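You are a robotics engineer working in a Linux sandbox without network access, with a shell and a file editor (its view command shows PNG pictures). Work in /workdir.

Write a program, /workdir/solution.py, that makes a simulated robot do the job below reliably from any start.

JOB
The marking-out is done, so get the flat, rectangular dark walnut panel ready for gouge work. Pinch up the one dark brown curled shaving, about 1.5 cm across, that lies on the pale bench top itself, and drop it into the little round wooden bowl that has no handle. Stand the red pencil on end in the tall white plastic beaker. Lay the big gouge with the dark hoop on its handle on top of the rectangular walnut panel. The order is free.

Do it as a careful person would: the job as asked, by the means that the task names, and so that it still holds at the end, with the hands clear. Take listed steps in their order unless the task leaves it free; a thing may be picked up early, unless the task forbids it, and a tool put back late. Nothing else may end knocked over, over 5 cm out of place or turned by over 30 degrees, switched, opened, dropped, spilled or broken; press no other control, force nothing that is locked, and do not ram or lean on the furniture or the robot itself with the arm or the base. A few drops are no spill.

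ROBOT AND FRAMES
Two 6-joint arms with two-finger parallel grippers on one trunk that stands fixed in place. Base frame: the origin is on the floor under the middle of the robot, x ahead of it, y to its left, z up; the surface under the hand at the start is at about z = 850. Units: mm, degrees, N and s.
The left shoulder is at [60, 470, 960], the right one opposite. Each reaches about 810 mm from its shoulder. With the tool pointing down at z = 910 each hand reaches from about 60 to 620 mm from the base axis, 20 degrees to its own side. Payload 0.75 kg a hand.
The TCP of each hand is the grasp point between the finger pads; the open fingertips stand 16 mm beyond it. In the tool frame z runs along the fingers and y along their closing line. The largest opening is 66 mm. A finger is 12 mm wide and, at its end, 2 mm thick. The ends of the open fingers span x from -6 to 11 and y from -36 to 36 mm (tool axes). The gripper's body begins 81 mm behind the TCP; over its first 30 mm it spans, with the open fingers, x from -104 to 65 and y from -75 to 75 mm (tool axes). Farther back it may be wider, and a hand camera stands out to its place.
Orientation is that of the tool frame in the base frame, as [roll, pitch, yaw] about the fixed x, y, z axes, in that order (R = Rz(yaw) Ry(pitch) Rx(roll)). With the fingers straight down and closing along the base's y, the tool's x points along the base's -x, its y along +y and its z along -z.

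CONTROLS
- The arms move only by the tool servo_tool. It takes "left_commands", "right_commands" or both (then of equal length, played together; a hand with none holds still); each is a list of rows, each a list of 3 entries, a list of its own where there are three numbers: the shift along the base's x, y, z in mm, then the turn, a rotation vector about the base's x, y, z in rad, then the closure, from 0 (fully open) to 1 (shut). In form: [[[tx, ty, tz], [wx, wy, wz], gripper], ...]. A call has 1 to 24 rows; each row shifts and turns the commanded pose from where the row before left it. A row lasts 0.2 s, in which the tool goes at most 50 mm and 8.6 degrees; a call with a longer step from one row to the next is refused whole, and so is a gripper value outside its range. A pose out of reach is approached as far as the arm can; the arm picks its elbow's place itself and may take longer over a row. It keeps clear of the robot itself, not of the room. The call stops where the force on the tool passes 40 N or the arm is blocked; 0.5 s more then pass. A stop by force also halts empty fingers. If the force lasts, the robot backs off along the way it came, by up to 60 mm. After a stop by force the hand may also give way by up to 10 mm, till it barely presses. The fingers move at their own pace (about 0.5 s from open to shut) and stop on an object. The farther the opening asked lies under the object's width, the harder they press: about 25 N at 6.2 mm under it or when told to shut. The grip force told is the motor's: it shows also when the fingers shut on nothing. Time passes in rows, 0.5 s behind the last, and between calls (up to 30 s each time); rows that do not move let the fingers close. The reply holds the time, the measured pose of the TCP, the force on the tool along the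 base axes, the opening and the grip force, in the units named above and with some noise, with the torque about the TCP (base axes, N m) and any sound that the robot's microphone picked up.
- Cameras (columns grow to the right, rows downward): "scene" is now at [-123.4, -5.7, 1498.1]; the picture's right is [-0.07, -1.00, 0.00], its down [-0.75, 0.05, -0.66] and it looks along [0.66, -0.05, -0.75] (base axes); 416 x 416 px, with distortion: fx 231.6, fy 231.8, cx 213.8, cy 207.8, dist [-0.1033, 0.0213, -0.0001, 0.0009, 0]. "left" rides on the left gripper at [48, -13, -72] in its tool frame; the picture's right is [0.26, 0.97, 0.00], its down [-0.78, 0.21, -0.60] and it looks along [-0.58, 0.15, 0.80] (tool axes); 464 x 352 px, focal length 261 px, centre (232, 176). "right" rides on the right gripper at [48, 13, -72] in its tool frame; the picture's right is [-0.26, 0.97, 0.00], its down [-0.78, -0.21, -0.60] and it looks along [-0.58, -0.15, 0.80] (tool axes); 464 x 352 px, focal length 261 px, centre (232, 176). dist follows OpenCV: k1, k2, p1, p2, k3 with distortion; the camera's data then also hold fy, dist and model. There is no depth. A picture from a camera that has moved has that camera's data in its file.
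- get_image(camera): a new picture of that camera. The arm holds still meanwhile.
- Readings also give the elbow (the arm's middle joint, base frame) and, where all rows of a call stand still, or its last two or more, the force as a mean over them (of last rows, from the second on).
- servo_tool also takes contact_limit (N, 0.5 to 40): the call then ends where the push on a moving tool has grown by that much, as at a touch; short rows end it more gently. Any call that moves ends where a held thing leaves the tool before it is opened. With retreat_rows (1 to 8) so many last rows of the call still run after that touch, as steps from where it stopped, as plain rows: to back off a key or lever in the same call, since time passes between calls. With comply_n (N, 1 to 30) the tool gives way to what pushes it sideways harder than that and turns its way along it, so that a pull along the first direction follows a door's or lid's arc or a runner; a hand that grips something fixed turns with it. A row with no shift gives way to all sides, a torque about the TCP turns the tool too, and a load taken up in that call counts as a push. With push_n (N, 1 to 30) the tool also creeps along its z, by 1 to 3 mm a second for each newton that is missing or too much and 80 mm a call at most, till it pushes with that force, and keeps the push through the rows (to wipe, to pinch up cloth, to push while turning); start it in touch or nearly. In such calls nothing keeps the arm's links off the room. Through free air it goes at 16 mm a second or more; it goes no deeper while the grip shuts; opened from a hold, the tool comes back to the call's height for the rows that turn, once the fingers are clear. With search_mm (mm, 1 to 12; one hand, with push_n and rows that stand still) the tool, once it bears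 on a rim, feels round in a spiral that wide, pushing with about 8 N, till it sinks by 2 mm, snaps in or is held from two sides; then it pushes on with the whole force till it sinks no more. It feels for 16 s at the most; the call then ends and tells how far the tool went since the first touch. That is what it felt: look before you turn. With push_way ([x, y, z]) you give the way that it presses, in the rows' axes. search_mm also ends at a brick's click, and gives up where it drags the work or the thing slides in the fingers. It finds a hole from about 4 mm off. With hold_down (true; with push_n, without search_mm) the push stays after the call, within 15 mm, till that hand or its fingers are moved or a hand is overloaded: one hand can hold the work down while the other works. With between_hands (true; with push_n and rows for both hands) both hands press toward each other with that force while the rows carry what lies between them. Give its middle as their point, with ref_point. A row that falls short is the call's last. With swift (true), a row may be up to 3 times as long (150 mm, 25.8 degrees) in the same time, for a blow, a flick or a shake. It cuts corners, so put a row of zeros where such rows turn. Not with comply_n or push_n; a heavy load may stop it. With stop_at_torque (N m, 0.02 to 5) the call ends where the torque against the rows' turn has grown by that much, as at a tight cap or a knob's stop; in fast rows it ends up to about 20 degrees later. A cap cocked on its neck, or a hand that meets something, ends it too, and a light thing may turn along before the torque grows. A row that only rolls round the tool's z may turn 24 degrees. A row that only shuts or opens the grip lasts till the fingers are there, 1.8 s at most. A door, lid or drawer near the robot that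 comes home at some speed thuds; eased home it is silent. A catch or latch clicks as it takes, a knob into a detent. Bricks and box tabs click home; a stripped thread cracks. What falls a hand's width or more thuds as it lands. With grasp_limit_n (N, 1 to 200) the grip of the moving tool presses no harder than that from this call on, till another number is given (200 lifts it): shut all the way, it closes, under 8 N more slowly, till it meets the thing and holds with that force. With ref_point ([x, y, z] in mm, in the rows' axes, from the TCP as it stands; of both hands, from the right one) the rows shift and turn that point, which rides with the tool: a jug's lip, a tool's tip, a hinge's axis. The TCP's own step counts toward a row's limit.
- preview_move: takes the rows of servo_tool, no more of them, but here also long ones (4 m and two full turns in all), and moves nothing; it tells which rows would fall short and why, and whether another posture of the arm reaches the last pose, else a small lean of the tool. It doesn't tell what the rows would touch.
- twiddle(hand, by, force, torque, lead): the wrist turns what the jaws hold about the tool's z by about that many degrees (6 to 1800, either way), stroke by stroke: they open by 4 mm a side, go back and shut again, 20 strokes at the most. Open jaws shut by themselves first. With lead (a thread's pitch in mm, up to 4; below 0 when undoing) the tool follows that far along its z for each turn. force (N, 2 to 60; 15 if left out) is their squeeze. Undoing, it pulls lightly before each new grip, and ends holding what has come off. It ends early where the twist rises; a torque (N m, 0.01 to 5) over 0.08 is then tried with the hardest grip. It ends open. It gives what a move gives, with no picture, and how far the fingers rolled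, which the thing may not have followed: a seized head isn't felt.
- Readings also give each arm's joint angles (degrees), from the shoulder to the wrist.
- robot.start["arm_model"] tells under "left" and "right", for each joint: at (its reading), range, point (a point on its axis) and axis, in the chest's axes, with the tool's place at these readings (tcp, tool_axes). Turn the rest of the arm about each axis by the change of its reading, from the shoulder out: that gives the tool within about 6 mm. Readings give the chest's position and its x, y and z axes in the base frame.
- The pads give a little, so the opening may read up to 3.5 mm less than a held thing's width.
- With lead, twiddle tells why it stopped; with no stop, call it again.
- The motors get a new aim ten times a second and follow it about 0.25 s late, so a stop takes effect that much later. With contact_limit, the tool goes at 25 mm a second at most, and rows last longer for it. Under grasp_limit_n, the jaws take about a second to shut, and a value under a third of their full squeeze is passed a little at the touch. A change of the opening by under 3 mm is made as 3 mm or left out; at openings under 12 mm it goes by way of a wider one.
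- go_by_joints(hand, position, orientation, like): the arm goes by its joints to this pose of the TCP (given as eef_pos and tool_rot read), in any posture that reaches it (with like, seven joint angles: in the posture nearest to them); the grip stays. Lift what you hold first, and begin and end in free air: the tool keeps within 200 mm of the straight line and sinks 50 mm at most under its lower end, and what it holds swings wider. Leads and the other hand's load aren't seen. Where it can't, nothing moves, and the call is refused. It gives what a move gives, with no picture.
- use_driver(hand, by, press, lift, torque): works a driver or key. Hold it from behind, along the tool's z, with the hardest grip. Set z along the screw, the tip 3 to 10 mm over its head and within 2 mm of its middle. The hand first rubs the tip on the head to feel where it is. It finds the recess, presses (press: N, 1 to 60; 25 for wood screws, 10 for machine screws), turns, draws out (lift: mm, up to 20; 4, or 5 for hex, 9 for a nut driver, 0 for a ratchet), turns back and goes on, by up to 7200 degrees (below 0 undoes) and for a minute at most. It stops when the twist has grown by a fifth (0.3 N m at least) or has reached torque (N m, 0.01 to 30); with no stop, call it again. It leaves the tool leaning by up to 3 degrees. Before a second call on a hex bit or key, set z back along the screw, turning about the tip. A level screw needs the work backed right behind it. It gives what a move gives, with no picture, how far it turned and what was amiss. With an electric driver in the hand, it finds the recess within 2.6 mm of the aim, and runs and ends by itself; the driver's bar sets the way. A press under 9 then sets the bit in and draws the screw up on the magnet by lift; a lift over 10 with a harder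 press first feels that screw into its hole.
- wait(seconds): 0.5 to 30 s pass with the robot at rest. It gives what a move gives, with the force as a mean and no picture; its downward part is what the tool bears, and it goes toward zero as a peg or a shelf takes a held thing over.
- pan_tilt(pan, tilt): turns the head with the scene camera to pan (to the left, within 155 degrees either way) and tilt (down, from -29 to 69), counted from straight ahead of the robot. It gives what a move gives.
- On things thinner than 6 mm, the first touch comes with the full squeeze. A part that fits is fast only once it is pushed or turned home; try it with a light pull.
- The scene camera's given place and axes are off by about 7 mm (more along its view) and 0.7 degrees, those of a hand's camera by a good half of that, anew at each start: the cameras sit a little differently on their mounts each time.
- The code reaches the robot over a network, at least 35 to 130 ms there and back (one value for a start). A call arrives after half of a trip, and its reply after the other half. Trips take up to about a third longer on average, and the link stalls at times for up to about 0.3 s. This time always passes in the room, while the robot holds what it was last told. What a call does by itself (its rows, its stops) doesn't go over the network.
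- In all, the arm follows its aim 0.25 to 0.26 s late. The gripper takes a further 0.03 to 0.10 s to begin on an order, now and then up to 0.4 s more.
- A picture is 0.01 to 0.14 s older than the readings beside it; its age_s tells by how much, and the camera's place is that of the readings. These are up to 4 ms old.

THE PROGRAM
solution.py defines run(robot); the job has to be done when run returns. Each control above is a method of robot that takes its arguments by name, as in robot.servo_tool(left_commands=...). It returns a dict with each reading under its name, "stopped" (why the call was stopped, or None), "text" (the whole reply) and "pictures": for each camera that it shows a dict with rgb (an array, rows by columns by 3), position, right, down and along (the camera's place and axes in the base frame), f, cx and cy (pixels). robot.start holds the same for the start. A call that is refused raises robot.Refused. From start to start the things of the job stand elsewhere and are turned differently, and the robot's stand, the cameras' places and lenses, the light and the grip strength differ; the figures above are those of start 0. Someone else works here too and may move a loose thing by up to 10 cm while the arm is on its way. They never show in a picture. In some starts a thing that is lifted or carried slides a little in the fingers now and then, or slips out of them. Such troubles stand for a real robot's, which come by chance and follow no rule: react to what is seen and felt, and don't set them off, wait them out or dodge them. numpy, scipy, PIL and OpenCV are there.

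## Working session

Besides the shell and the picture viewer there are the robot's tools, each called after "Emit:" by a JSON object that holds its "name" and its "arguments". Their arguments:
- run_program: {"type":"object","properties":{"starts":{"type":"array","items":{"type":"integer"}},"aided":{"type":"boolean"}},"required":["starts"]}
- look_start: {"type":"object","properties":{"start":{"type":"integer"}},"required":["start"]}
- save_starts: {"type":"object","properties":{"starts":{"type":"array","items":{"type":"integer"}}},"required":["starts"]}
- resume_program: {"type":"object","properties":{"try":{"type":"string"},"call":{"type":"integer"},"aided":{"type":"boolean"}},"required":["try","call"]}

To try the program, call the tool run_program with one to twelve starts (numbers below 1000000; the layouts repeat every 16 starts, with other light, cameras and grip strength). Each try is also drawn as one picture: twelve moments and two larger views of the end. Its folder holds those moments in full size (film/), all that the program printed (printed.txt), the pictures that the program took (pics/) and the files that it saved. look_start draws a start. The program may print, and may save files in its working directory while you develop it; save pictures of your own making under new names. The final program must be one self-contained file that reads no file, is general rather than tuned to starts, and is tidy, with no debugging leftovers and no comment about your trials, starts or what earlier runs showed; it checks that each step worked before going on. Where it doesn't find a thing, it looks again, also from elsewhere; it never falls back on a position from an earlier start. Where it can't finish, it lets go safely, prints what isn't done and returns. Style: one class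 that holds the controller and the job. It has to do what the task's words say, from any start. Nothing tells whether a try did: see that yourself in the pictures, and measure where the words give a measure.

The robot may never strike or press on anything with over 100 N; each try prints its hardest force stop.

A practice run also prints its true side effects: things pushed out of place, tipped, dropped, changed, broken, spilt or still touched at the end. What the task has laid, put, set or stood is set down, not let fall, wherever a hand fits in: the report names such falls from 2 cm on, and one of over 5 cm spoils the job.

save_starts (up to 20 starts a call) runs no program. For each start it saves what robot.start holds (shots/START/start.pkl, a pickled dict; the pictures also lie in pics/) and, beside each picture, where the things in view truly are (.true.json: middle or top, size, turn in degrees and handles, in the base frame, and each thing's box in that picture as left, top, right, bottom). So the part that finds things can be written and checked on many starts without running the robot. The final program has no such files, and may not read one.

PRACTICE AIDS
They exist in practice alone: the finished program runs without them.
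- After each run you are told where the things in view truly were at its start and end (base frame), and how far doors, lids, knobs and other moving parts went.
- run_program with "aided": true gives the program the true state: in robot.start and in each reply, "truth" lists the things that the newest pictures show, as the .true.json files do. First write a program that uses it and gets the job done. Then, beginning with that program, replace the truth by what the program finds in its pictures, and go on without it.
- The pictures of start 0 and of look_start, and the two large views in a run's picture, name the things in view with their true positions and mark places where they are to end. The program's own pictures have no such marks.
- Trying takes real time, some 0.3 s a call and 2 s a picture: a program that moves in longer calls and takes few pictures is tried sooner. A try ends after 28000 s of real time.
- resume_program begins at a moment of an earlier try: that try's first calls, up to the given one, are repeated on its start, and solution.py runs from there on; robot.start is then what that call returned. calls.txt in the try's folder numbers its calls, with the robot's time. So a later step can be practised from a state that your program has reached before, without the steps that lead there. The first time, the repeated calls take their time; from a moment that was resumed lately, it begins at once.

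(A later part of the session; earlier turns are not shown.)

View /workdir/viz/m.png

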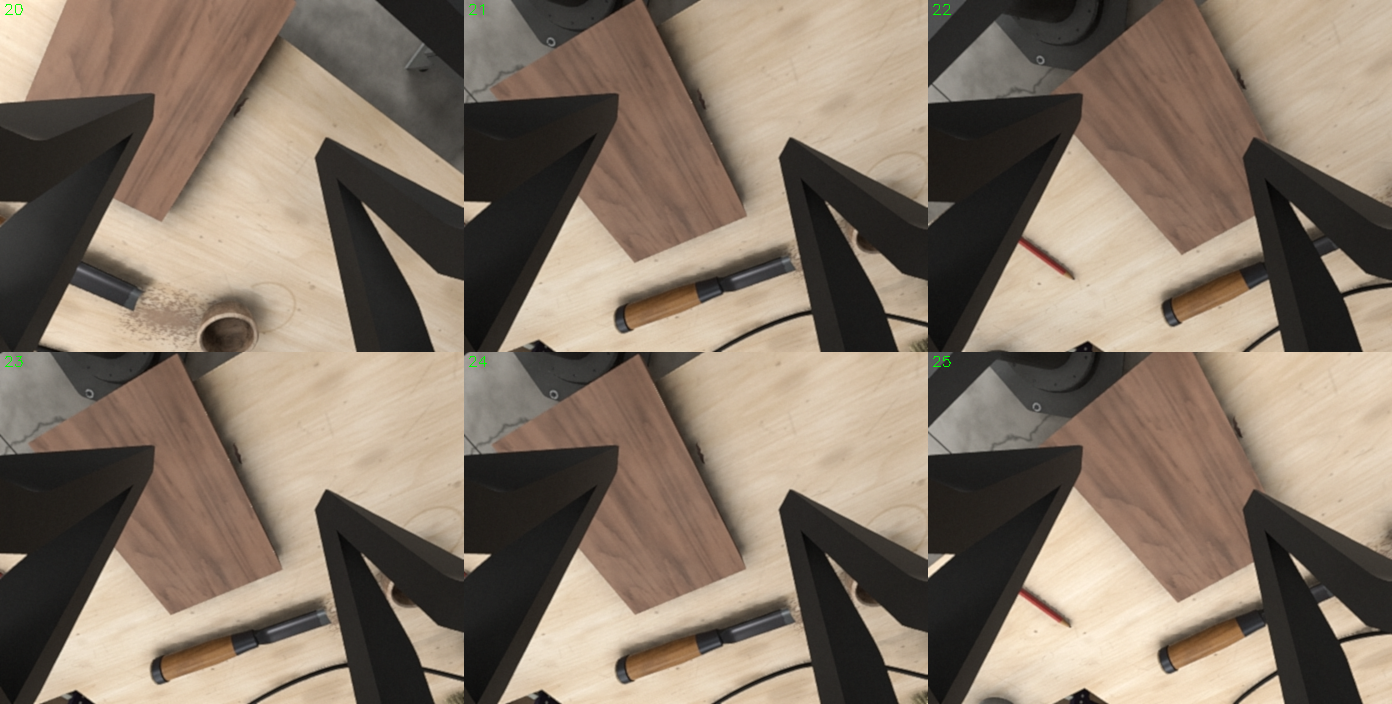

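```bash
cd /workdir; wc -l src/*; cat tools/build.sh; cat src/00_head.py src/05_init.py src/10_kin.py src/20_cam.py
```

```text
  128 src/00_head.py
   15 src/05_init.py
   65 src/10_kin.py
  128 src/20_cam.py
  111 src/30_cal.py
  128 src/40_see.py
  298 src/50_plan.py
  110 src/60_move.py
  141 src/70_world.py
  304 src/80_job.py
    4 src/90_tail.py
 1432 total
#!/bin/bash
cd /workdir
if [ "$1" = final ]; then cat src/*.py | grep -v 'self\.dbg' > solution.py; else cat src/[0-8]*.py tools/dev_tail.py > solution.py; fi
python -m py_compile solution.py && wc -l solution.py
"""Gets the walnut panel ready for gouge work.

The shaving goes into the bowl, the pencil into the beaker and the gouge onto the panel.
Lengths are in mm, angles in radians, and places in the base frame unless a name says otherwise.
"""
from itertools import product
from types import SimpleNamespace as Record

import cv2
import numpy as np
from scipy.ndimage import map_coordinates
from scipy.optimize import least_squares, minimize
from scipy.sparse.csgraph import dijkstra
from scipy.spatial.transform import Rotation

DEG = np.pi / 180
UP = np.array([0.0, 0.0, 1.0])
FINGERS_DOWN = np.diag([-1.0, 1.0, -1.0])
BENCH = 850.0
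BENCH_HUE = (0.065, 0.09)                        # logs of red over green and of green over blue

# The arm and its hand (tool axes).
JOINTS = [0, 1, 3, 4, 5, 6]                      # the readings that belong to real joints
JOINT_PLAY = np.array([0.15, 0.7, 0.48, 0.2, 0.25, 0.15]) * DEG    # lag from friction, each way
WIDEST = 66.0
TIP = np.array([5.5, 0.0, 16.0])                 # middle of the shut fingertips
TIP_HALF_WIDTH = 5.0
FINGER_BACK = np.array([0.2, 0.42, -1.0])        # a finger's outline, from its tip's +x corner
FINGER_FRONT = np.array([-0.35, 0.09, -1.0])     # and from its -x corner
HAND_BALLS = np.array([                          # x, y, z and radius of the gripper's body and cameras
    [0, -50, -96, 26], [0, 0, -96, 26], [0, 50, -96, 26], [48, 0, -85, 22],
    [-80, 0, -118, 30], [0, 0, -135, 36], [0, 0, -200, 45]], float)
FINGER_BALLS = 24                                # so many of an arm's balls trace its fingers
FAST, CAREFUL, SLOW, CREEP = 34.0, 20.0, 8.0, 2.5    # paces, in mm a row
PARK = np.array([280.0, 500.0, 1160.0])          # the left hand's; the right one's lies opposite

# The things: half length, half width, rounding and height of the room that each takes up.
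SOLIDS = {"panel": (100, 65, 0, 22), "gouge": (100, 0, 15, 30), "pencil": (83, 0, 4, 8),
          "shaving": (7, 0, 2.5, 5), "bowl": (0, 0, 31, 29), "beaker": (0, 0, 46, 165)}
CLUTTER_FRONT, CLUTTER_HEIGHT = 590, 105         # allowed for whatever stands beyond the things
PENCIL_FOOT = 11.0                               # over the bench, when it stands in the beaker
PENCIL_GRIP = 62.0                               # from the middle of its red paint
GOUGE_GRIP, GOUGE_BALANCE = -28.0, -15.0         # from its middle toward its edge
HANDLE_AXIS = 14.0
HOVER, LIFT = 42.0, 55.0                         # back along the fingers before a grasp, and up after it
OVER_RIM = 183.0                                 # the pencil's lift over its place in the beaker
DROP_HEIGHT = 20.0                               # of the fingertips in the bowl, over the bench
OPENINGS = {"shaving": 24.0, "pencil": 26.0, "gouge": 40.0}
PINCHES = {"shaving": 2.6, "pencil": 0.0, "gouge": 0.0}      # a full squeeze would flick the shaving away
WIDTHS = {"shaving": (1.5, 21), "pencil": (3, 11), "gouge": (17, 34)}      # as read when held
STEP, TOUCH_LAG, EASE = 1.5, 2.0, 2.5            # a touch-down's step, the lag that ends it, and its easing off
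CRAMPED, RAKE = 8.3, 30.0                        # from this cost of its grasp, a thing is drawn so far aside
LOOK_DISTANCE, CLOSE_LOOK = 230.0, 150.0
ATTEMPTS = 6
RELEASE = 18.0                                   # the opening inside the bowl and the beaker

# How each thing looks from above: the height of its outline, the angles to try, and its patches.
# A patch is (colour, weight, x, y, half length, half width, rounding) in the thing's own axes.
# A "not" colour only counts against a match; the others count for it where seen and else against.
LOOKS = {
    "panel": (11, range(0, 180, 6), [
        ("walnut", 1, 0, 0, 100, 65, 0),
        ("not walnut", 0.7, 0, 0, 100, 65, 15), ("not walnut", -0.7, 0, 0, 100, 65, 0)]),
    "gouge": (14, range(0, 360, 6), [
        ("amber", 1, -48, 0, 50, 13, 0), ("steel", 0.4, -105, 0, 6, 13, 0), ("steel", 0.5, 56, 0, 54, 11, 0),
        ("not amber", 0.5, -48, 0, 50, 13, 12), ("not amber", -0.5, -48, 0, 50, 13, 0),
        ("not steel", 0.3, 56, 26, 54, 10, 0), ("not steel", 0.3, 56, -26, 54, 10, 0)]),
    "pencil": (4, range(0, 180, 3), [
        ("red", 1, 0, 0, 67, 3.5, 0), ("not red", 0.1, 0, 0, 67, 3.5, 10), ("not red", -0.1, 0, 0, 67, 3.5, 0),
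        ("not walnut", 0.4, 0, 12, 67, 3.5, 0), ("not walnut", 0.4, 0, -12, 67, 3.5, 0)]),
    "bowl": (29, [0], [
        ("hollow", 1, 0, 0, 0, 0, 26), ("not dark", 0.6, 0, 0, 0, 0, 46), ("not dark", -0.6, 0, 0, 0, 0, 29)]),
    "beaker": (165, [0], [
        ("white", 1, 0, 0, 0, 0, 45), ("white", -0.8, 0, 0, 0, 0, 30),
        ("not bluish", 0.7, 0, 0, 0, 0, 56), ("not bluish", -0.7, 0, 0, 0, 0, 45)]),
}
LEAST_FIT = {"panel": 0.22, "gouge": 0.22, "pencil": 0.17, "bowl": 0.3, "beaker": 0.22}
WORK_CENTRE, WORK_HALF = np.array([430.0, 30.0]), np.array([230.0, 530.0])    # where the arms reach


def turn(axis, angle):
    """Rotation matrices about the x (0), y (1) or z (2) axis."""
    angle = np.asarray(angle, float)
    i, j = (axis + 1) % 3, (axis + 2) % 3
    matrix = np.zeros(angle.shape + (3, 3))
    matrix[..., axis, axis] = 1
    matrix[..., i, i] = matrix[..., j, j] = np.cos(angle)
    matrix[..., j, i] = np.sin(angle)
    matrix[..., i, j] = -np.sin(angle)
    return matrix


def heading(yaw):
    """Level unit vectors."""
    return turn(2, yaw)[..., 0]


def tool_axes(yaw, pitch=0.0, roll=0.0):
    """Fingers down, closing across the heading yaw, pitched back along it and rolled round it."""
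    return turn(2, yaw) @ turn(0, roll) @ turn(1, pitch) @ FINGERS_DOWN


def choices(*values):
    """Every combination of the values, as one flat array for each."""
    return [grid.ravel() for grid in np.meshgrid(*values, indexing="ij")]


def wrap(angle, period=2 * np.pi):
    return (angle + period / 2) % period - period / 2


def blur(image, sigma):
    return cv2.GaussianBlur(image.astype(np.float32), (0, 0), sigma)


def ramp(value, low, high):
    """0 at low, 1 at high."""
    return np.clip((value - low) / (high - low), 0, 1)


def corner_distance(one, other):
    """Signed distance from a square corner, given those from its two sides."""
    return np.hypot(np.maximum(one, 0), np.maximum(other, 0)) + np.minimum(np.maximum(one, other), 0)


class BenchJob:
    """The controller and the job."""

    def __init__(self, robot):
        self.robot = robot
        self.failures = (RuntimeError, LookupError, ValueError, robot.Refused)
        self.reading = robot.start
        self.arms = {name: self.make_arm(name) for name in ("left", "right")}
        self.hues = {"scene": [], "left": [], "right": []}    # the bench's, in each picture so far
        self.things = {}                     # where each thing is believed to be
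        self.from_head = {}                  # where the head's camera last showed it
        self.offsets = {}                    # from there to where the hands find it
        self.scene_shift = np.zeros(3)       # the usual such offset
        self.handled = set()                 # the things that have been taken up
        self.placed = set()                  # and those that have then been let go where they belong
        self.troubles = 0
        self.random = np.random.default_rng(0)

    # ------------------------------------------------------------------ kinematics

    def make_arm(self, name):
        """An arm's geometry, with the state of its controller and of its calibration."""
        start = self.robot.start
        model = start["arm_model"][name]
        points = np.array(model["point"])
        sense = np.sign(model["axis"][0][2])
        upper = turn(2, -sense * model["at"][0] * DEG) @ (points[3] - points[1])
        position, axes = self.read_pose(name)
        picture = start["pictures"][name]
        return Record(
            name=name, sense=sense, shoulder=points[1] + start["chest position"],
            upper=np.linalg.norm(upper), fore=np.linalg.norm(points[5] - points[3]),
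            hand=np.linalg.norm(model["tcp"] - points[5]),
            kink=np.arctan2(upper[0], upper[2]) - model["at"][1] * DEG,
            limits=np.array(model["range"])[JOINTS].T * DEG,
            lens=axes.T @ (picture["position"] - position),
            lens_axes=axes.T @ np.column_stack([picture[k] for k in ("right", "down", "along")]),
            command=(position, axes), rising=np.ones(6, bool), lags=np.array([-JOINT_PLAY, JOINT_PLAY]),
            closure=0.0, opening=WIDEST, load=None,
            errors=np.zeros(12), tips=None, views=[], ties=[])

    @staticmethod
    def forward(arm, joints):
        """TCP, tool axes, elbow and wrist for joint angles (any leading shape)."""
        q = np.moveaxis(joints, -1, 0)
        base = turn(2, arm.sense * q[0])
        elbow = arm.shoulder + (base @ turn(1, q[1] + arm.kink))[..., 2] * arm.upper
        fore = base @ turn(1, q[1] + q[2])
        wrist = elbow + fore[..., 2] * arm.fore
        axes = fore @ turn(2, arm.sense * q[3]) @ turn(1, q[4]) @ turn(2, arm.sense * q[5])
        return wrist + axes[..., 2] * arm.hand, axes, elbow, wrist

    @staticmethod
    def inverse(arm, position, axes, reached=False):
        """Joint angles with the elbow up and the wrist bent forward; NaN for a pose out of reach."""
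        span = position - axes[..., 2] * arm.hand - arm.shoulder
        length = np.linalg.norm(span, axis=-1)
        yaw = np.arctan2(span[..., 1], span[..., 0])
        slope = np.arccos(span[..., 2] / length)
        if reached:
            length = min(length, arm.upper + arm.fore - 0.01)
        excess = arm.upper ** 2 - arm.fore ** 2
        with np.errstate(invalid="ignore"):
            upper = slope - np.arccos((length ** 2 + excess) / (2 * arm.upper * length))
            fore = slope + np.arccos((length ** 2 - excess) / (2 * arm.fore * length))
        wrist = np.swapaxes(turn(2, yaw) @ turn(1, fore), -1, -2) @ axes
        return np.stack([arm.sense * yaw, upper - arm.kink, fore - upper + arm.kink,
                         arm.sense * np.arctan2(wrist[..., 1, 2], wrist[..., 0, 2]),
                         np.arccos(np.clip(wrist[..., 2, 2], -1, 1)),
                         arm.sense * np.arctan2(wrist[..., 2, 1], -wrist[..., 2, 0])], axis=-1)

    def read_pose(self, name):
        angles = self.reading[name + "_tool_rot"]
        return (np.array(self.reading[name + "_eef_pos"], float),
                Rotation.from_euler("xyz", angles, degrees=True).as_matrix())

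    def joints(self, arm):
        """The true joint angles: the readings, corrected by the calibration."""
        return self.inverse(arm, *self.read_pose(arm.name), reached=True) + arm.errors[:6]

    def pose(self, arm):
        return self.forward(arm, self.joints(arm))[:2]

    # ------------------------------------------------------------------ cameras

    def make_view(self, picture, arm=None):
        """A picture with its camera; a hand's picture also has the joints as they were read."""
        view = Record(
            rgb=picture["rgb"].astype(np.float32), arm=arm, position=np.array(picture["position"]),
            axes=np.column_stack([picture[k] for k in ("right", "down", "along")]),
            focal=np.array([picture["f"], picture.get("fy", picture["f"])]),
            centre=np.array([picture["cx"], picture["cy"]]) - 0.5,
            dist=np.array(picture.get("dist", np.zeros(5)), float),
            free=np.ones(picture["rgb"].shape[:2], np.uint8))
        if arm:
            axes = view.axes @ arm.lens_axes.T
            view.joints = self.inverse(arm, view.position - axes @ arm.lens, axes, reached=True)
            view.opening = self.reading[arm.name + "_width"]
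            self.correct_view(view)
        view.tones = self.tones(view, arm.name if arm else "scene")
        return view

    def hand_view(self, arm):
        view = self.make_view(self.robot.get_image(camera=arm.name)["pictures"][arm.name], arm)
        if arm.tips is not None and view.opening > WIDEST - 3:
            self.learn_from(view)
        return view

    def scene_view(self):
        """A picture from the head, with the arms and a carried gouge masked out."""
        view = self.make_view(self.robot.get_image(camera="scene")["pictures"]["scene"])
        for arm in self.arms.values():
            bulky = arm.load if arm.load and arm.load.name == "gouge" else None
            centres, radii = self.balls(arm, self.joints(arm), arm.opening, bulky)
            local = (centres - self.scene_shift - view.position) @ view.axes
            for pixel, size in zip(self.to_pixels(view, local), (radii + 14) * view.focal[0] / local[:, 2]):
                cv2.circle(view.free, pixel.round().astype(int), max(int(size), 1), 0, -1)
        return view

    @staticmethod
    def mount(arm, errors):
        """The hand camera's place and axes in the tool frame."""
        return arm.lens + errors[6:9], Rotation.from_rotvec(errors[9:]).as_matrix() @ arm.lens_axes

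    def camera_pose(self, arm, joints, errors):
        position, axes = self.forward(arm, joints + errors[:6])[:2]
        lens, lens_axes = self.mount(arm, errors)
        return position + axes @ lens, axes @ lens_axes

    def correct_view(self, view):
        """Gives a hand's view its calibrated place, and masks out the fingers."""
        arm = view.arm
        view.position, view.axes = self.camera_pose(arm, view.joints, arm.errors)
        lens, lens_axes = self.mount(arm, arm.errors)
        covered = np.zeros_like(view.free)
        for outline in self.finger_outlines(view.opening, 60):
            if view.opening < WIDEST - 10:       # the fingers' roots then stand in the view
                outline = np.vstack([outline, outline[1] + [0, 70, 0], outline[1] - [0, 70, 0]])
            pixels = self.to_pixels(view, (outline - lens) @ lens_axes)
            cv2.fillConvexPoly(covered, cv2.convexHull(pixels.round().astype(np.int32)), 1)
        view.free = 1 - cv2.dilate(covered, np.ones((9, 9), np.uint8))

    @staticmethod
    def finger_outlines(opening, length):
        """Four points along each finger's outline, round its tip, in the tool frame."""
        back = TIP + [TIP_HALF_WIDTH, opening / 2, 0]
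        front = TIP + [-TIP_HALF_WIDTH, opening / 2, 0]
        outline = np.array([back + FINGER_BACK * length, back, front, front + FINGER_FRONT * length])
        return np.array([outline, outline * [1, -1, 1]])

    @staticmethod
    def to_pixels(view, points):
        """Pixels of points in the camera's own frame; what lies behind it goes far outside."""
        x, y = np.moveaxis(points[..., :2] / np.maximum(points[..., 2:], 1e-3), -1, 0)
        k1, k2, p1, p2, k3 = view.dist
        r2 = np.minimum(x * x + y * y, 3.0)
        gain = 1 + r2 * (k1 + r2 * (k2 + r2 * k3))
        bent = np.stack([x * gain + 2 * p1 * x * y + p2 * (r2 + 2 * x * x),
                         y * gain + 2 * p2 * x * y + p1 * (r2 + 2 * y * y)], axis=-1)
        return np.clip(bent * view.focal + view.centre, -1e4, 1e4)

    def sample(self, view, image, points):
        """An image's values at these points, and which of the points the view shows."""
        pixels = self.to_pixels(view, (points - view.position) @ view.axes)
        where = [pixels[..., 1], pixels[..., 0]]
        return (map_coordinates(image, where, order=1),
                map_coordinates(view.free, where, order=0) > 0)

    def plan_view(self, view, image, centre, half, step):
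        """An image redrawn as a map of the level plane through centre: rows along y, columns x."""
        x, y = np.meshgrid(*[np.arange(-h, h + step / 2, step) for h in np.broadcast_to(half, 2)])
        points = centre + np.dstack([x, y, 0 * x])
        local = (points - view.position) @ view.axes
        pixels = self.to_pixels(view, local).astype(np.float32)
        shown = cv2.remap(view.free, pixels, None, cv2.INTER_NEAREST) > 0
        shown &= view.position[2] - centre[2] > 0.35 * np.linalg.norm(local, axis=-1)
        if shown.any():
            image = blur(image, max(0.3, 0.35 * step * view.focal[0] / np.median(local[shown, 2])))
        drawn = cv2.remap(image, pixels, None, cv2.INTER_LINEAR, borderMode=cv2.BORDER_REPLICATE)
        return drawn, shown, points

    def bench_samples(self, view, tones):
        """The tones of the light pixels where the bench should be."""
        drawn, shown, _ = self.plan_view(view, tones, np.array([420, 0, BENCH]), (170, 600), 5)
        seen = drawn[shown] if shown.sum() > 30 else tones[view.free > 0]
        return seen[seen[:, 0] > np.percentile(seen[:, 0], 80) - 0.4]

    def bench_hue(self, view, camera, logs, clipped):
        """The bench's hue as this camera has shown it so far. The robot's own dark grey, low in the
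        picture, tells the colour cast well enough to sort the bench from other light things."""
        low = blur(view.rgb[2 * len(view.rgb) // 3:], 3).reshape(-1, 3)
        grey = low[low.sum(axis=1) <= np.percentile(low.sum(axis=1), 40)]
        expected = np.median(-np.diff(np.log(grey + 4)), axis=0) + BENCH_HUE
        bench = self.bench_samples(view, np.dstack([logs.mean(axis=2), -np.diff(logs), clipped.max(axis=2)]))
        usable = (bench[:, 3] < 0.1) & (abs((bench[:, 1:3] - expected).sum(axis=1)) < 0.15)
        self.hues[camera].append(np.median(bench[usable, 1:3], axis=0) if usable.mean() > 0.03 else expected)
        return np.median(self.hues[camera], axis=0)

    def tones(self, view, camera):
        """Lightness, redness and yellowness as log ratios to the bare bench.
        An over-exposed channel is filled in from the others."""
        rgb = blur(view.rgb, 0.6)
        logs, clipped = np.log(rgb + 4), ramp(rgb, 240, 252)
        red, yellow = self.bench_hue(view, camera, logs, clipped)
        levels = logs - np.float32([red + yellow, yellow, 0])
        trusted = np.minimum((levels + clipped).min(axis=2), levels.max(axis=2))
        levels += clipped * np.maximum(trusted[..., None] - levels, 0)
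        tones = np.dstack([levels.mean(axis=2), -np.diff(levels)])
        tones[..., 0] -= np.median(self.bench_samples(view, tones)[:, 0])
        return tones
```

```bash
cd /workdir; cat src/30_cal.py src/50_plan.py
```

```text
    # ------------------------------------------------------------------ calibration

    def find_fingertips(self, arm, views):
        """Fits the open fingers' outline to the pictures, which tells how the camera sits."""
        view = views[0]
        light = blur(np.max([v.rgb.mean(axis=2) for v in views], axis=0), 0.8)
        light = ramp(light, 40, np.percentile(light, 70))
        outlines = self.finger_outlines(WIDEST, 18)
        share = np.linspace(0.1, 0.9, 12)[:, None, None, None]
        points = outlines[:, :-1] + share * np.diff(outlines, axis=1)

        def pixels(tool_points, shift):
            return self.to_pixels(view, (tool_points - arm.lens - shift) @ arm.lens_axes)

        corners = pixels(outlines, 0)
        outward = np.diff(corners, axis=1)[..., ::-1] * [1, -1]
        outward /= np.linalg.norm(outward, axis=-1, keepdims=True)
        inward = corners.mean(axis=1, keepdims=True) - corners[:, 1:]
        outward *= -np.sign((outward * inward).sum(axis=-1, keepdims=True))

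        def mismatch(shift, gap):
            edge = pixels(points, shift)
            inside, outside = [map_coordinates(light, (edge + s * outward).T[::-1], order=1)
                               for s in (-gap, gap)]
            return (inside - outside).mean()

        shift = min(product(np.arange(-10.0, 11, 2), repeat=3), key=lambda s: mismatch(np.array(s), 4))
        for gap in (3, 1):
            simplex = np.vstack([shift, shift + np.eye(3)])
            shift = minimize(mismatch, shift, args=(gap,), method="Nelder-Mead",
                             options={"initial_simplex": simplex, "xatol": 0.05}).x
        arm.tips = pixels(outlines[:, 1:3], shift)
        arm.errors[6:9] = shift

    def grain(self, view, centre):
        """The bench's fine pattern as a map, and where the map is bare bench."""
        drawn, shown, points = self.plan_view(view, view.tones, centre, 230, 1.0)
        soft = blur(drawn, 2)
        bare = shown & (soft[..., 0] > -0.6) & (abs(soft[..., 1]) < 0.1) & (abs(soft[..., 2]) < 0.13)
        bare &= np.linalg.norm(points - view.position, axis=-1) < 480
        bare = cv2.erode(bare.astype(np.uint8), np.ones((7, 7), np.uint8))
        light = drawn[..., 0] * bare
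        fine, coarse = [blur(light, s) / (blur(bare, s) + 1e-3) for s in (0.9, 3.5)]
        return np.clip(fine - coarse, -0.06, 0.06) * bare, bare, points

    def tie_views(self, new, old, search):
        """Pairs of rays, each in its camera's frame, that meet on the same mark on the bench."""
        centre = self.aim_point(new)
        grain, bare, points = self.grain(new, centre)
        other, other_bare, _ = self.grain(old, centre)
        half, rim = 18, 18 + search
        usable = cv2.blur((bare & other_bare).astype(np.float32), (2 * half + 1,) * 2) > 0.9
        usable[:rim] = usable[-rim:] = usable[:, :rim] = usable[:, -rim:] = False
        marks = cv2.goodFeaturesToTrack(grain, 60, 0.02, 16, mask=usable.astype(np.uint8), blockSize=9)
        pairs = []
        for col, row in [] if marks is None else marks[:, 0].astype(int):
            fit = cv2.matchTemplate(other[row - rim:row + rim + 1, col - rim:col + rim + 1],
                                    grain[row - half:row + half + 1, col - half:col + half + 1],
                                    cv2.TM_CCOEFF_NORMED)
            _, best, _, (i, j) = cv2.minMaxLoc(fit)
            if best < 0.5 or not (0 < i < 2 * search and 0 < j < 2 * search):
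                continue
            fraction = [(c - a) / (2 * (2 * b - a - c) + 1e-9)
                        for a, b, c in (fit[j, i - 1:i + 2], fit[j - 1:j + 2, i])]
            if cv2.circle(fit, (i, j), 5, 0, -1).max() < best - 0.08:
                shift = np.append(np.array([i, j]) + fraction - search, 0)
                pairs.append([points[row, col], points[row, col] + shift])
        if len(pairs) >= 4:
            here, there = np.swapaxes(pairs, 0, 1)
            new.arm.ties.append([(v.joints, (p - v.position) @ v.axes) for v, p in ((new, here), (old, there))])

    @staticmethod
    def aim_point(view):
        """The place on the bench that a hand's view shows best."""
        ray = view.axes @ [0, -0.25, 1]
        return view.position + ray * (view.position[2] - BENCH) / max(-ray[2], 0.4)

    def fit_errors(self, arm):
        """Finds the joints' and the camera mount's errors with which all the pictures agree."""
        spread = np.r_[np.multiply([0.01, 0.7, 0.7, 2.5, 2.5, 2.5], DEG), [3.0] * 3, [0.4 * DEG] * 3]
        corners = self.finger_outlines(WIDEST, 1)[:, 1:3]

        def on_bench(joints, rays, errors):
            position, axes = self.camera_pose(arm, joints, errors)
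            rays = rays @ axes.T
            return position[:2] + rays[:, :2] * (BENCH - position[2]) / rays[:, 2:]

        def misfit(scaled):
            errors = scaled * spread
            lens, lens_axes = self.mount(arm, errors)
            tips = self.to_pixels(arm.views[0], (corners - lens) @ lens_axes) - arm.tips
            gaps = [(on_bench(*a, errors) - on_bench(*b, errors)).ravel() for a, b in arm.ties]
            return np.concatenate([np.tile(scaled / 3, 9), np.tile(tips.ravel(), 4)] + gaps)

        scaled = np.clip(arm.errors / spread, -4.9, 4.9)
        for loss in ("soft_l1", "cauchy"):
            scaled = least_squares(misfit, scaled, bounds=(-5, 5), loss=loss, f_scale=1.5, max_nfev=25).x
        arm.errors = scaled * spread
        for view in arm.views:
            self.correct_view(view)

    def learn_from(self, view, search=14):
        """Adds a view with open fingers to its arm's calibration."""
        arm = view.arm
        centre = self.aim_point(view)
        for old in sorted(arm.views, key=lambda v: np.linalg.norm(self.aim_point(v) - centre))[:3]:
            self.tie_views(view, old, search)
        arm.views.append(view)
        del arm.views[4:-16], arm.ties[6:-30]
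        self.fit_errors(arm)

    # ------------------------------------------------------------------ planning

    def balls(self, arm, joints, opening, load=None):
        """Centres and radii of balls that cover the fingers, the hand, the arm and its load."""
        position, axes, elbow, wrist = self.forward(arm, joints)
        outline = self.finger_outlines(opening + 4, 62)
        share = np.linspace(0, 1, 6)[:, None, None, None]
        fingers = (outline[:, 1:3] + share * (outline[:, [0, 3]] - outline[:, 1:3])).reshape(-1, 3)
        roots = [[15, side * (opening / 2 + 18), -60, 18] for side in (-1, 1)]
        carried = np.zeros((0, 4)) if load is None else load.balls
        local = np.vstack([np.column_stack([fingers, np.full(FINGER_BALLS, 2.0)]), roots, HAND_BALLS, carried])
        hand = position[..., None, :] + local[:, :3] @ np.swapaxes(axes, -1, -2)
        share = np.linspace(0, 0.85, 7)[:, None]
        links = [elbow[..., None, :] + share * (end - elbow)[..., None, :] for end in (wrist, arm.shoulder)]
        return np.concatenate([hand] + links, axis=-2), np.concatenate([local[:, 3], np.full(14, 34.0)])

    def level_gap(self, name, points):
        """How far points lie outside a thing's outline, seen from above."""
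        thing, (half_x, half_y, rounding, _) = self.things[name], SOLIDS[name]
        x, y, _ = np.moveaxis((points - thing.place) @ turn(2, thing.yaw), -1, 0)
        return corner_distance(abs(x) - half_x, abs(y) - half_y) - rounding

    def gap_between(self, name, other, shift=np.zeros(3)):
        """How far a thing lies from another one, or would if that were shifted."""
        thing, (half_x, half_y, rounding, _) = self.things[name], SOLIDS[name]
        body = np.column_stack(choices(np.linspace(-half_x, half_x, 21), np.linspace(-half_y, half_y, 13), [0]))
        points = thing.place + body @ turn(2, -thing.yaw) - shift[..., None, :]
        return self.level_gap(other, points).min(axis=-1) - rounding

    def gaps(self, points, ignore=()):
        """How far points lie from the things, and from the clutter behind them."""
        far = CLUTTER_FRONT
        for thing in self.things.values():
            far = np.maximum(far, thing.place[0] + 65 - np.maximum(abs(points[..., 1] - thing.place[1]) - 170, 0))
        gap = corner_distance(far - points[..., 0], points[..., 2] - BENCH - CLUTTER_HEIGHT)
        for name, thing in self.things.items():
            if name not in ignore:
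                aside = self.level_gap(name, points)
                if "inside " + name in ignore:
                    aside = abs(aside + 1.5) - 1.5
                gap = np.minimum(gap, corner_distance(aside, points[..., 2] - thing.place[2] - SOLIDS[name][3]))
        return gap

    def clearance(self, arm, joints, opening, load=None, ignore=()):
        """How far an arm keeps from everything. Ignoring "bench" lets only its fingers go there."""
        centres, radii = self.balls(arm, joints, opening, load)
        height = centres[..., 2] - BENCH
        if "bench" in ignore:
            height[..., :FINGER_BALLS] = np.inf
        other_arm = centres[..., 1] * np.sign(arm.shoulder[1]) + PARK[1] - 90
        things = self.gaps(centres, ignore + ((load.name,) if load else ()))
        return (np.minimum.reduce([height, other_arm, things]) - radii).min(axis=-1)

    @staticmethod
    def strain(arm, joints):
        """A cost for awkward postures; infinite for those that the arm cannot hold."""
        margin = np.minimum(joints - arm.limits[0], arm.limits[1] - joints).min(axis=-1) / DEG
        bend, wrist = (joints[..., 2] - arm.kink) / DEG, joints[..., 4] / DEG
        cost = ramp(margin, 20, 0) ** 2 + 3 * ramp(bend, 45, 15) ** 2 + 2 * ramp(wrist, 45, 15) ** 2
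        return np.where((margin > 4) & (bend > 16) & (wrist > 16), cost, np.inf)

    def cost(self, arm, position, axes, opening, least, load=None, ignore=()):
        """What poses cost in strain and nearness; infinite where the clearance is under least."""
        joints = self.inverse(arm, position, axes)
        cost = self.strain(arm, joints)
        fine = np.isfinite(cost)
        gap = self.clearance(arm, joints[fine], opening, load, ignore)
        cost[fine] += np.where(gap >= least, 3 * ramp(gap, least + 22, least) ** 2, np.inf)
        return cost

    def route(self, arm, goal):
        """Postures that lead to the goal by straight joint moves, well clear of everything."""
        def gaps(joints):
            return self.clearance(arm, joints, arm.opening, arm.load)

        ends = np.array([self.joints(arm), goal])
        tightest = gaps(ends).min()
        if gaps(np.linspace(*ends, 60)).min() >= min(35, tightest - 2):
            return [goal]
        position, axes = self.forward(arm, ends)[:2]
        nodes = [ends]
        for rise, back in product((30, 70, 140, 220), (0, 0.6)):
            inward = (arm.shoulder - position) * [1, 1, 0]
            inward *= back * rise / np.linalg.norm(inward, axis=1, keepdims=True)
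            nodes.append(self.inverse(arm, position + rise * UP + inward, axes))
        spare = ends[0] + self.random.random((300, 1)) * (ends[1] - ends[0])
        spare += self.random.normal(size=(300, 6)) * np.array([15, 20, 20, 20, 20, 20]) * DEG
        nodes = np.vstack(nodes + [spare])
        fine = np.isfinite(self.strain(arm, nodes)) & (gaps(nodes) > min(35, tightest))
        fine[:2] = True
        nodes = nodes[fine][:40]
        costs = np.zeros((len(nodes),) * 2)
        for i, node in enumerate(nodes[:-1]):
            gap = gaps(np.linspace(node, nodes[i + 1:], 36))
            length = np.linalg.norm((nodes[i + 1:] - node) * [3, 3, 2, 1, 1, 0.5], axis=1) + 0.15
            costs[i, i + 1:] = np.where(gap.min(axis=0) >= min(12, tightest - 2),
                                        length * (1 + 30 * (ramp(gap, 35, 0) ** 2).mean(axis=0)), 0)
        total, before = dijkstra(costs, directed=False, indices=0, return_predecessors=True)
        if np.isinf(total[1]):
            raise RuntimeError("no clear way for the %s arm" % arm.name)
        way = [1]
        while before[way[0]] > 0:
            way.insert(0, before[way[0]])
        return nodes[way]

    def plan_look(self, arm, target, distance, slant=None):
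        """A posture whose camera shows the target; slant asks for a yaw (from outward) and a pitch."""
        outward = np.arctan2(*(target - arm.shoulder)[1::-1])
        yaw, pitch, roll, further = choices(np.arange(-165, 180, 15) * DEG, np.arange(-30, 36, 10) * DEG,
                                            np.array([-15, 0, 15]) * DEG, [0, 40, 90, 150])
        axes = tool_axes(outward + yaw, pitch, roll)
        shut = arm.opening < WIDEST - 10
        sight = axes @ arm.lens_axes @ [0, -0.42 if shut else -0.27, 1]
        sight /= np.linalg.norm(sight, axis=1, keepdims=True)
        position = target - sight * (distance + further)[:, None] - axes @ arm.lens
        cost = self.cost(arm, position, axes, arm.opening, 25 if arm.tips is not None else 55, arm.load)
        cost += further / 60 + 4 * abs(roll)
        if slant:
            cost += 3 * abs(yaw - slant[0] * DEG) + 8 * abs(pitch - slant[1] * DEG)
        else:
            moved = np.nan_to_num(self.inverse(arm, position, axes) - self.joints(arm))
            cost += 12 * (1 + sight[:, 2]) + 0.4 * np.linalg.norm(moved, axis=1)
        best = cost.argmin()
        return self.inverse(arm, position[best], axes[best]) if np.isfinite(cost[best]) else None

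    def pick_cost(self, arm, name, position, axes, opening):
        """What it costs to hover over these grasps with open fingers, take hold and lift."""
        own = ("bench", name) + (("panel",) if self.things[name].place[2] > BENCH else ())
        return (self.cost(arm, position, axes, opening, -2 if name == "gouge" else 3, ignore=own)
                + self.cost(arm, position - HOVER * axes[..., 2], axes, WIDEST, 4, ignore=own) / 2
                + self.cost(arm, position + LIFT * UP, axes, opening, 4, ignore=own) / 2)

    @staticmethod
    def cheapest(cost, position, axes, **more):
        best = cost.argmin()
        return Record(cost=cost[best], position=position[best], axes=axes[best],
                      **{key: value[best] for key, value in more.items()})

    @staticmethod
    def straddle(thing, along, axis_height, axes, opening, raised=0):
        """TCPs from which fingers that reach down to a long thing's floor, or are raised over it,
        close on its axis, and how deep between the fingers the axis then lies."""
        sag = abs(axes[:, 2, 1]) * (opening / 2 + 2) + abs(axes[:, 2, 0]) * TIP_HALF_WIDTH
        depth = (axis_height - sag - raised) / -axes[:, 2, 2]
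        point = thing.place + np.multiply.outer(along, heading(thing.yaw)) + axis_height * UP
        return point - axes @ TIP + axes[..., 2] * depth[:, None], depth

    @staticmethod
    def as_load(name, thing, position, axes):
        """A thing as it lies, in the frame of the tool that takes it."""
        half, _, radius, top = SOLIDS[name]
        points = thing.place + top / 2 * UP + np.linspace(-half, half, 11)[:, None] * heading(thing.yaw)
        return Record(name=name, balls=np.column_stack([(points - position) @ axes, np.full(11, radius)]),
                      foot=(thing.place - position) @ axes, axes=turn(2, -thing.yaw) @ axes)

    def laying(self, arm, load, places, yaws):
        """The poses that lay a load at these places, the same side up as before, and their costs."""
        axes = turn(2, yaws) @ load.axes
        position = places - axes @ load.foot
        own = ("bench", load.name) + (("panel",) if np.max(places[..., 2]) > BENCH else ())
        cost = (self.cost(arm, position, axes, OPENINGS[load.name], 8, ignore=own)
                + self.cost(arm, position + LIFT * UP, axes, OPENINGS[load.name], 10, load) / 2
                + self.cost(arm, position - HOVER * axes[..., 2], axes, OPENINGS[load.name], 8, ignore=own) / 2)
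        return cost, position, axes

    def plan_shaving_grasp(self, arm, shaving):
        flip, skew, pitch, along = choices([0, np.pi], np.arange(-90, 90, 15) * DEG,
                                           np.arange(-20, 21, 10) * DEG, [0, -3, 3])
        axes = tool_axes(shaving.yaw + flip + skew, pitch)
        position = self.straddle(shaving, along, 2, axes, 0)[0]
        cost = self.pick_cost(arm, "shaving", position, axes, OPENINGS["shaving"])
        cost += 5 * abs(skew) + 6 * skew ** 2 + 8 * abs(pitch) + abs(along)
        cost += 0.3 * abs(np.nan_to_num(self.inverse(arm, position, axes)[:, 5]))
        return self.cheapest(cost, position, axes)

    def plan_drop(self, arm):
        """The pose with the fingertips in the bowl's mouth."""
        bowl = self.things["bowl"].place
        yaw, pitch = choices(np.arange(-90, 91, 15) * DEG, np.arange(-30, 11, 10) * DEG)
        axes = tool_axes(np.arctan2(*(bowl - arm.shoulder)[1::-1]) + yaw, pitch)
        position = bowl + DROP_HEIGHT * UP - axes @ TIP
        cost = (self.cost(arm, position, axes, RELEASE, 4, ignore=("inside bowl", "shaving", "bench"))
                + self.cost(arm, position + LIFT * UP, axes, RELEASE, 10, ignore=("shaving",)))
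        return self.cheapest(cost + 0.5 * abs(yaw) + 6 * abs(pitch), position, axes)

    @staticmethod
    def pencil_ends(load):
        """The held pencil's ends in the tool frame, the one that is farther from the fingers first."""
        return sorted(load.balls[[0, -1], :3], key=lambda end: -np.linalg.norm(end))

    def plan_insertion(self, arm, load):
        """The pose that stands the held pencil on the beaker's floor, side-on to the head's camera."""
        foot, top = self.pencil_ends(load)
        angle = np.arctan2(*(foot - top)[::2])
        yaw, lean = choices(np.arange(0, 360, 10) * DEG, np.array([4, 7, 10]) * DEG)
        axes = tool_axes(yaw, lean - angle)
        position = self.things["beaker"].place + PENCIL_FOOT * UP - axes @ foot
        cost = (self.cost(arm, position, axes, RELEASE, 3, ignore=("inside beaker", "pencil"))
                + self.cost(arm, position + OVER_RIM * UP, axes, 8, 12, load))
        sight = position + OVER_RIM * UP - self.robot.start["pictures"]["scene"]["position"]
        cost += 3 * ramp(abs((sight * axes[..., 1]).sum(axis=1)) / np.linalg.norm(sight, axis=1), 0.6, 0.35)
        return self.cheapest(cost, position, axes)

    def plan_pencil_grasp(self, arm, pencil, insertions=None):
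        """A slanting grasp near one end, from which the pencil can be stood in the beaker."""
        insertions = {} if insertions is None else insertions
        end, pitch = choices([1, -1], np.array([25, 30, 35, 40, 45]) * DEG)
        axes = tool_axes(pencil.yaw + np.pi * (end < 0), pitch)
        position = self.straddle(pencil, end * PENCIL_GRIP, 4, axes, 0)[0]
        cost = self.pick_cost(arm, "pencil", position, axes, OPENINGS["pencil"]) + 5 * abs(pitch - 33 * DEG)
        for i in np.flatnonzero(np.isfinite(cost)):
            if (arm.name, pitch[i]) not in insertions:
                load = self.as_load("pencil", pencil, position[i], axes[i])
                insertions[arm.name, pitch[i]] = self.plan_insertion(arm, load).cost
            cost[i] += insertions[arm.name, pitch[i]]
        return self.cheapest(cost, position, axes)

    def plan_middle_grasp(self, arm, pencil):
        """An upright grasp, to move the pencil on the bench."""
        flip, pitch, roll, along = choices([0, np.pi], np.arange(-40, 41, 10) * DEG,
                                           np.array([-8, 0, 8]) * DEG, np.arange(-60, 61, 20))
        axes = tool_axes(pencil.yaw + flip, pitch, roll)
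        position = self.straddle(pencil, along, 4, axes, OPENINGS["pencil"])[0]
        cost = self.pick_cost(arm, "pencil", position, axes, OPENINGS["pencil"])
        cost += 3 * abs(pitch) + 20 * abs(roll) + abs(along) / 40
        cost += 0.3 * abs(np.nan_to_num(self.inverse(arm, position, axes)[:, 5]))
        return self.cheapest(cost, position, axes)

    def plan_better_place(self, arm, load, view):
        """The pose that lays the pencil on bare bench where it can be taken by its end."""
        pencil = self.things["pencil"]
        x, y, yaws = choices(np.arange(0, 161, 40), np.arange(-240, 241, 40), np.arange(-90, 91, 15) * DEG)
        places, yaws = np.column_stack([pencil.place[0] + x - 40, pencil.place[1] + y, 0 * x + BENCH]), yaws + pencil.yaw
        line = places[:, None] + np.linspace(-100, 100, 21)[:, None] * heading(yaws)[:, None]
        nearest = pencil.place[0] - 100 * abs(np.cos(pencil.yaw))
        light, shown = self.sample(view, view.tones[..., 0], line - self.scene_shift)
        bare = (shown & (light > -0.45)).mean(axis=1) > 0.9
        cost, position, axes = self.laying(arm, load, places, yaws)
        cost += np.linalg.norm(places - pencil.place, axis=1) / 100 + abs(yaws - pencil.yaw) / 2
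        cost += 4 * ramp(self.gaps(line, ("pencil", "bench")).min(axis=1), 45, 12) ** 2
        cost[~bare | (line[..., 0].min(axis=1) < nearest) | (self.gaps(line, ("pencil", "bench")).min(axis=1) < 12)] = np.inf
        total, insertions = np.full(len(cost), np.inf), {}
        for i in np.argsort(cost)[:np.isfinite(cost).sum()]:
            if cost[i] > total.min():
                break
            there = Record(place=places[i], yaw=yaws[i])
            total[i] = cost[i] + 2 * min(self.plan_pencil_grasp(a, there, insertions).cost for a in self.arms.values())
        return self.cheapest(total, position, axes, place=places, yaw=yaws)

    def plan_laying(self, arm, load):
        """The pose that lays the held gouge along the panel."""
        panel = self.things["panel"]
        flip, skew, aside = choices([0, np.pi], np.arange(-30, 31, 10) * DEG, [0, -15, 15])
        places = panel.place + SOLIDS["panel"][3] * UP + aside[:, None] * heading(panel.yaw + np.pi / 2)
        yaws = panel.yaw + flip + skew
        cost, position, axes = self.laying(arm, load, places, yaws)
        cost += 2 * skew ** 2 + abs(aside) / 10 + 0.2 * abs(wrap(yaws - self.things["gouge"].yaw))
        return self.cheapest(cost, position, axes, place=places, yaw=yaws)

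    def plan_gouge_grasp(self, arm, gouge):
        """A grasp round the handle near the balance point, slanting no more than the reach needs.
        Where the handle lies against the panel, the fingers go only as deep as that lets them."""
        flip, pitch, roll, along = choices([0, np.pi], np.arange(-45, 46, 5) * DEG,
                                           np.arange(-30, 31, 5) * DEG, GOUGE_GRIP - np.arange(-24, 61, 12))
        axes = tool_axes(gouge.yaw + flip, pitch, roll)
        slant = 2 * pitch ** 2 + 2 * np.minimum(pitch, 0) ** 2 + 8 * roll ** 2 + abs(GOUGE_GRIP - along) / 12
        total = np.full(len(axes), np.inf)
        for raised in range(0, 22, 7):
            position, depth = self.straddle(gouge, along, HANDLE_AXIS, axes, OPENINGS["gouge"], raised)
            cost = self.pick_cost(arm, "gouge", position, axes, OPENINGS["gouge"]) + slant
            cost += np.where(depth > -7.5, 10 * ramp(depth, 12, -7) ** 2, np.inf)
            for i in np.argsort(cost):
                if cost[i] >= total.min():
                    break
                load = self.as_load("gouge", gouge, position[i], axes[i])
                total[i] = cost[i] + self.plan_laying(arm, load).cost
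            if np.isfinite(total).any():
                break
        return self.cheapest(total, position, axes)

    def plan_raking(self, arm, name):
        """The pose with the shut fingertips behind a hemmed-in thing, and their way into the open."""
        thing, (half, _, radius, _) = self.things[name], SOLIDS[name]
        angle, flip, lean, pitch, slack = choices(
            np.arange(0, 360, 15) * DEG, [1, -1], np.array([0, 15, 25, 32]) * DEG, np.array([0, -12, 12]) * DEG,
            [0.5, 1.5, 2.5])
        way, lengthwise = heading(thing.yaw + angle), abs(np.cos(angle))
        axes = tool_axes(thing.yaw + angle + flip * np.pi / 2, pitch, flip * lean)
        behind = radius + slack + min(half, 8) * lengthwise
        position, own = thing.place - behind[:, None] * way + UP - axes @ TIP, ("bench", name)
        cost = (self.cost(arm, position, axes, 0, -5, ignore=own) * 4
                + self.cost(arm, position - HOVER * axes[..., 2], axes, WIDEST, 3, ignore=own)
                + self.cost(arm, position + RAKE * way, axes, 0, 0, ignore=own))
        cost += half * lengthwise ** 2 + 15 * abs(pitch) - slack
        gaps = [self.gap_between(name, other, -RAKE * way) for other in self.things if other != name]
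        cost += 10 * ramp(np.min(gaps, axis=0), 35, 10)
        return self.cheapest(np.where(np.min(gaps, axis=0) > 10, cost, np.inf), position, axes, way=way)
```

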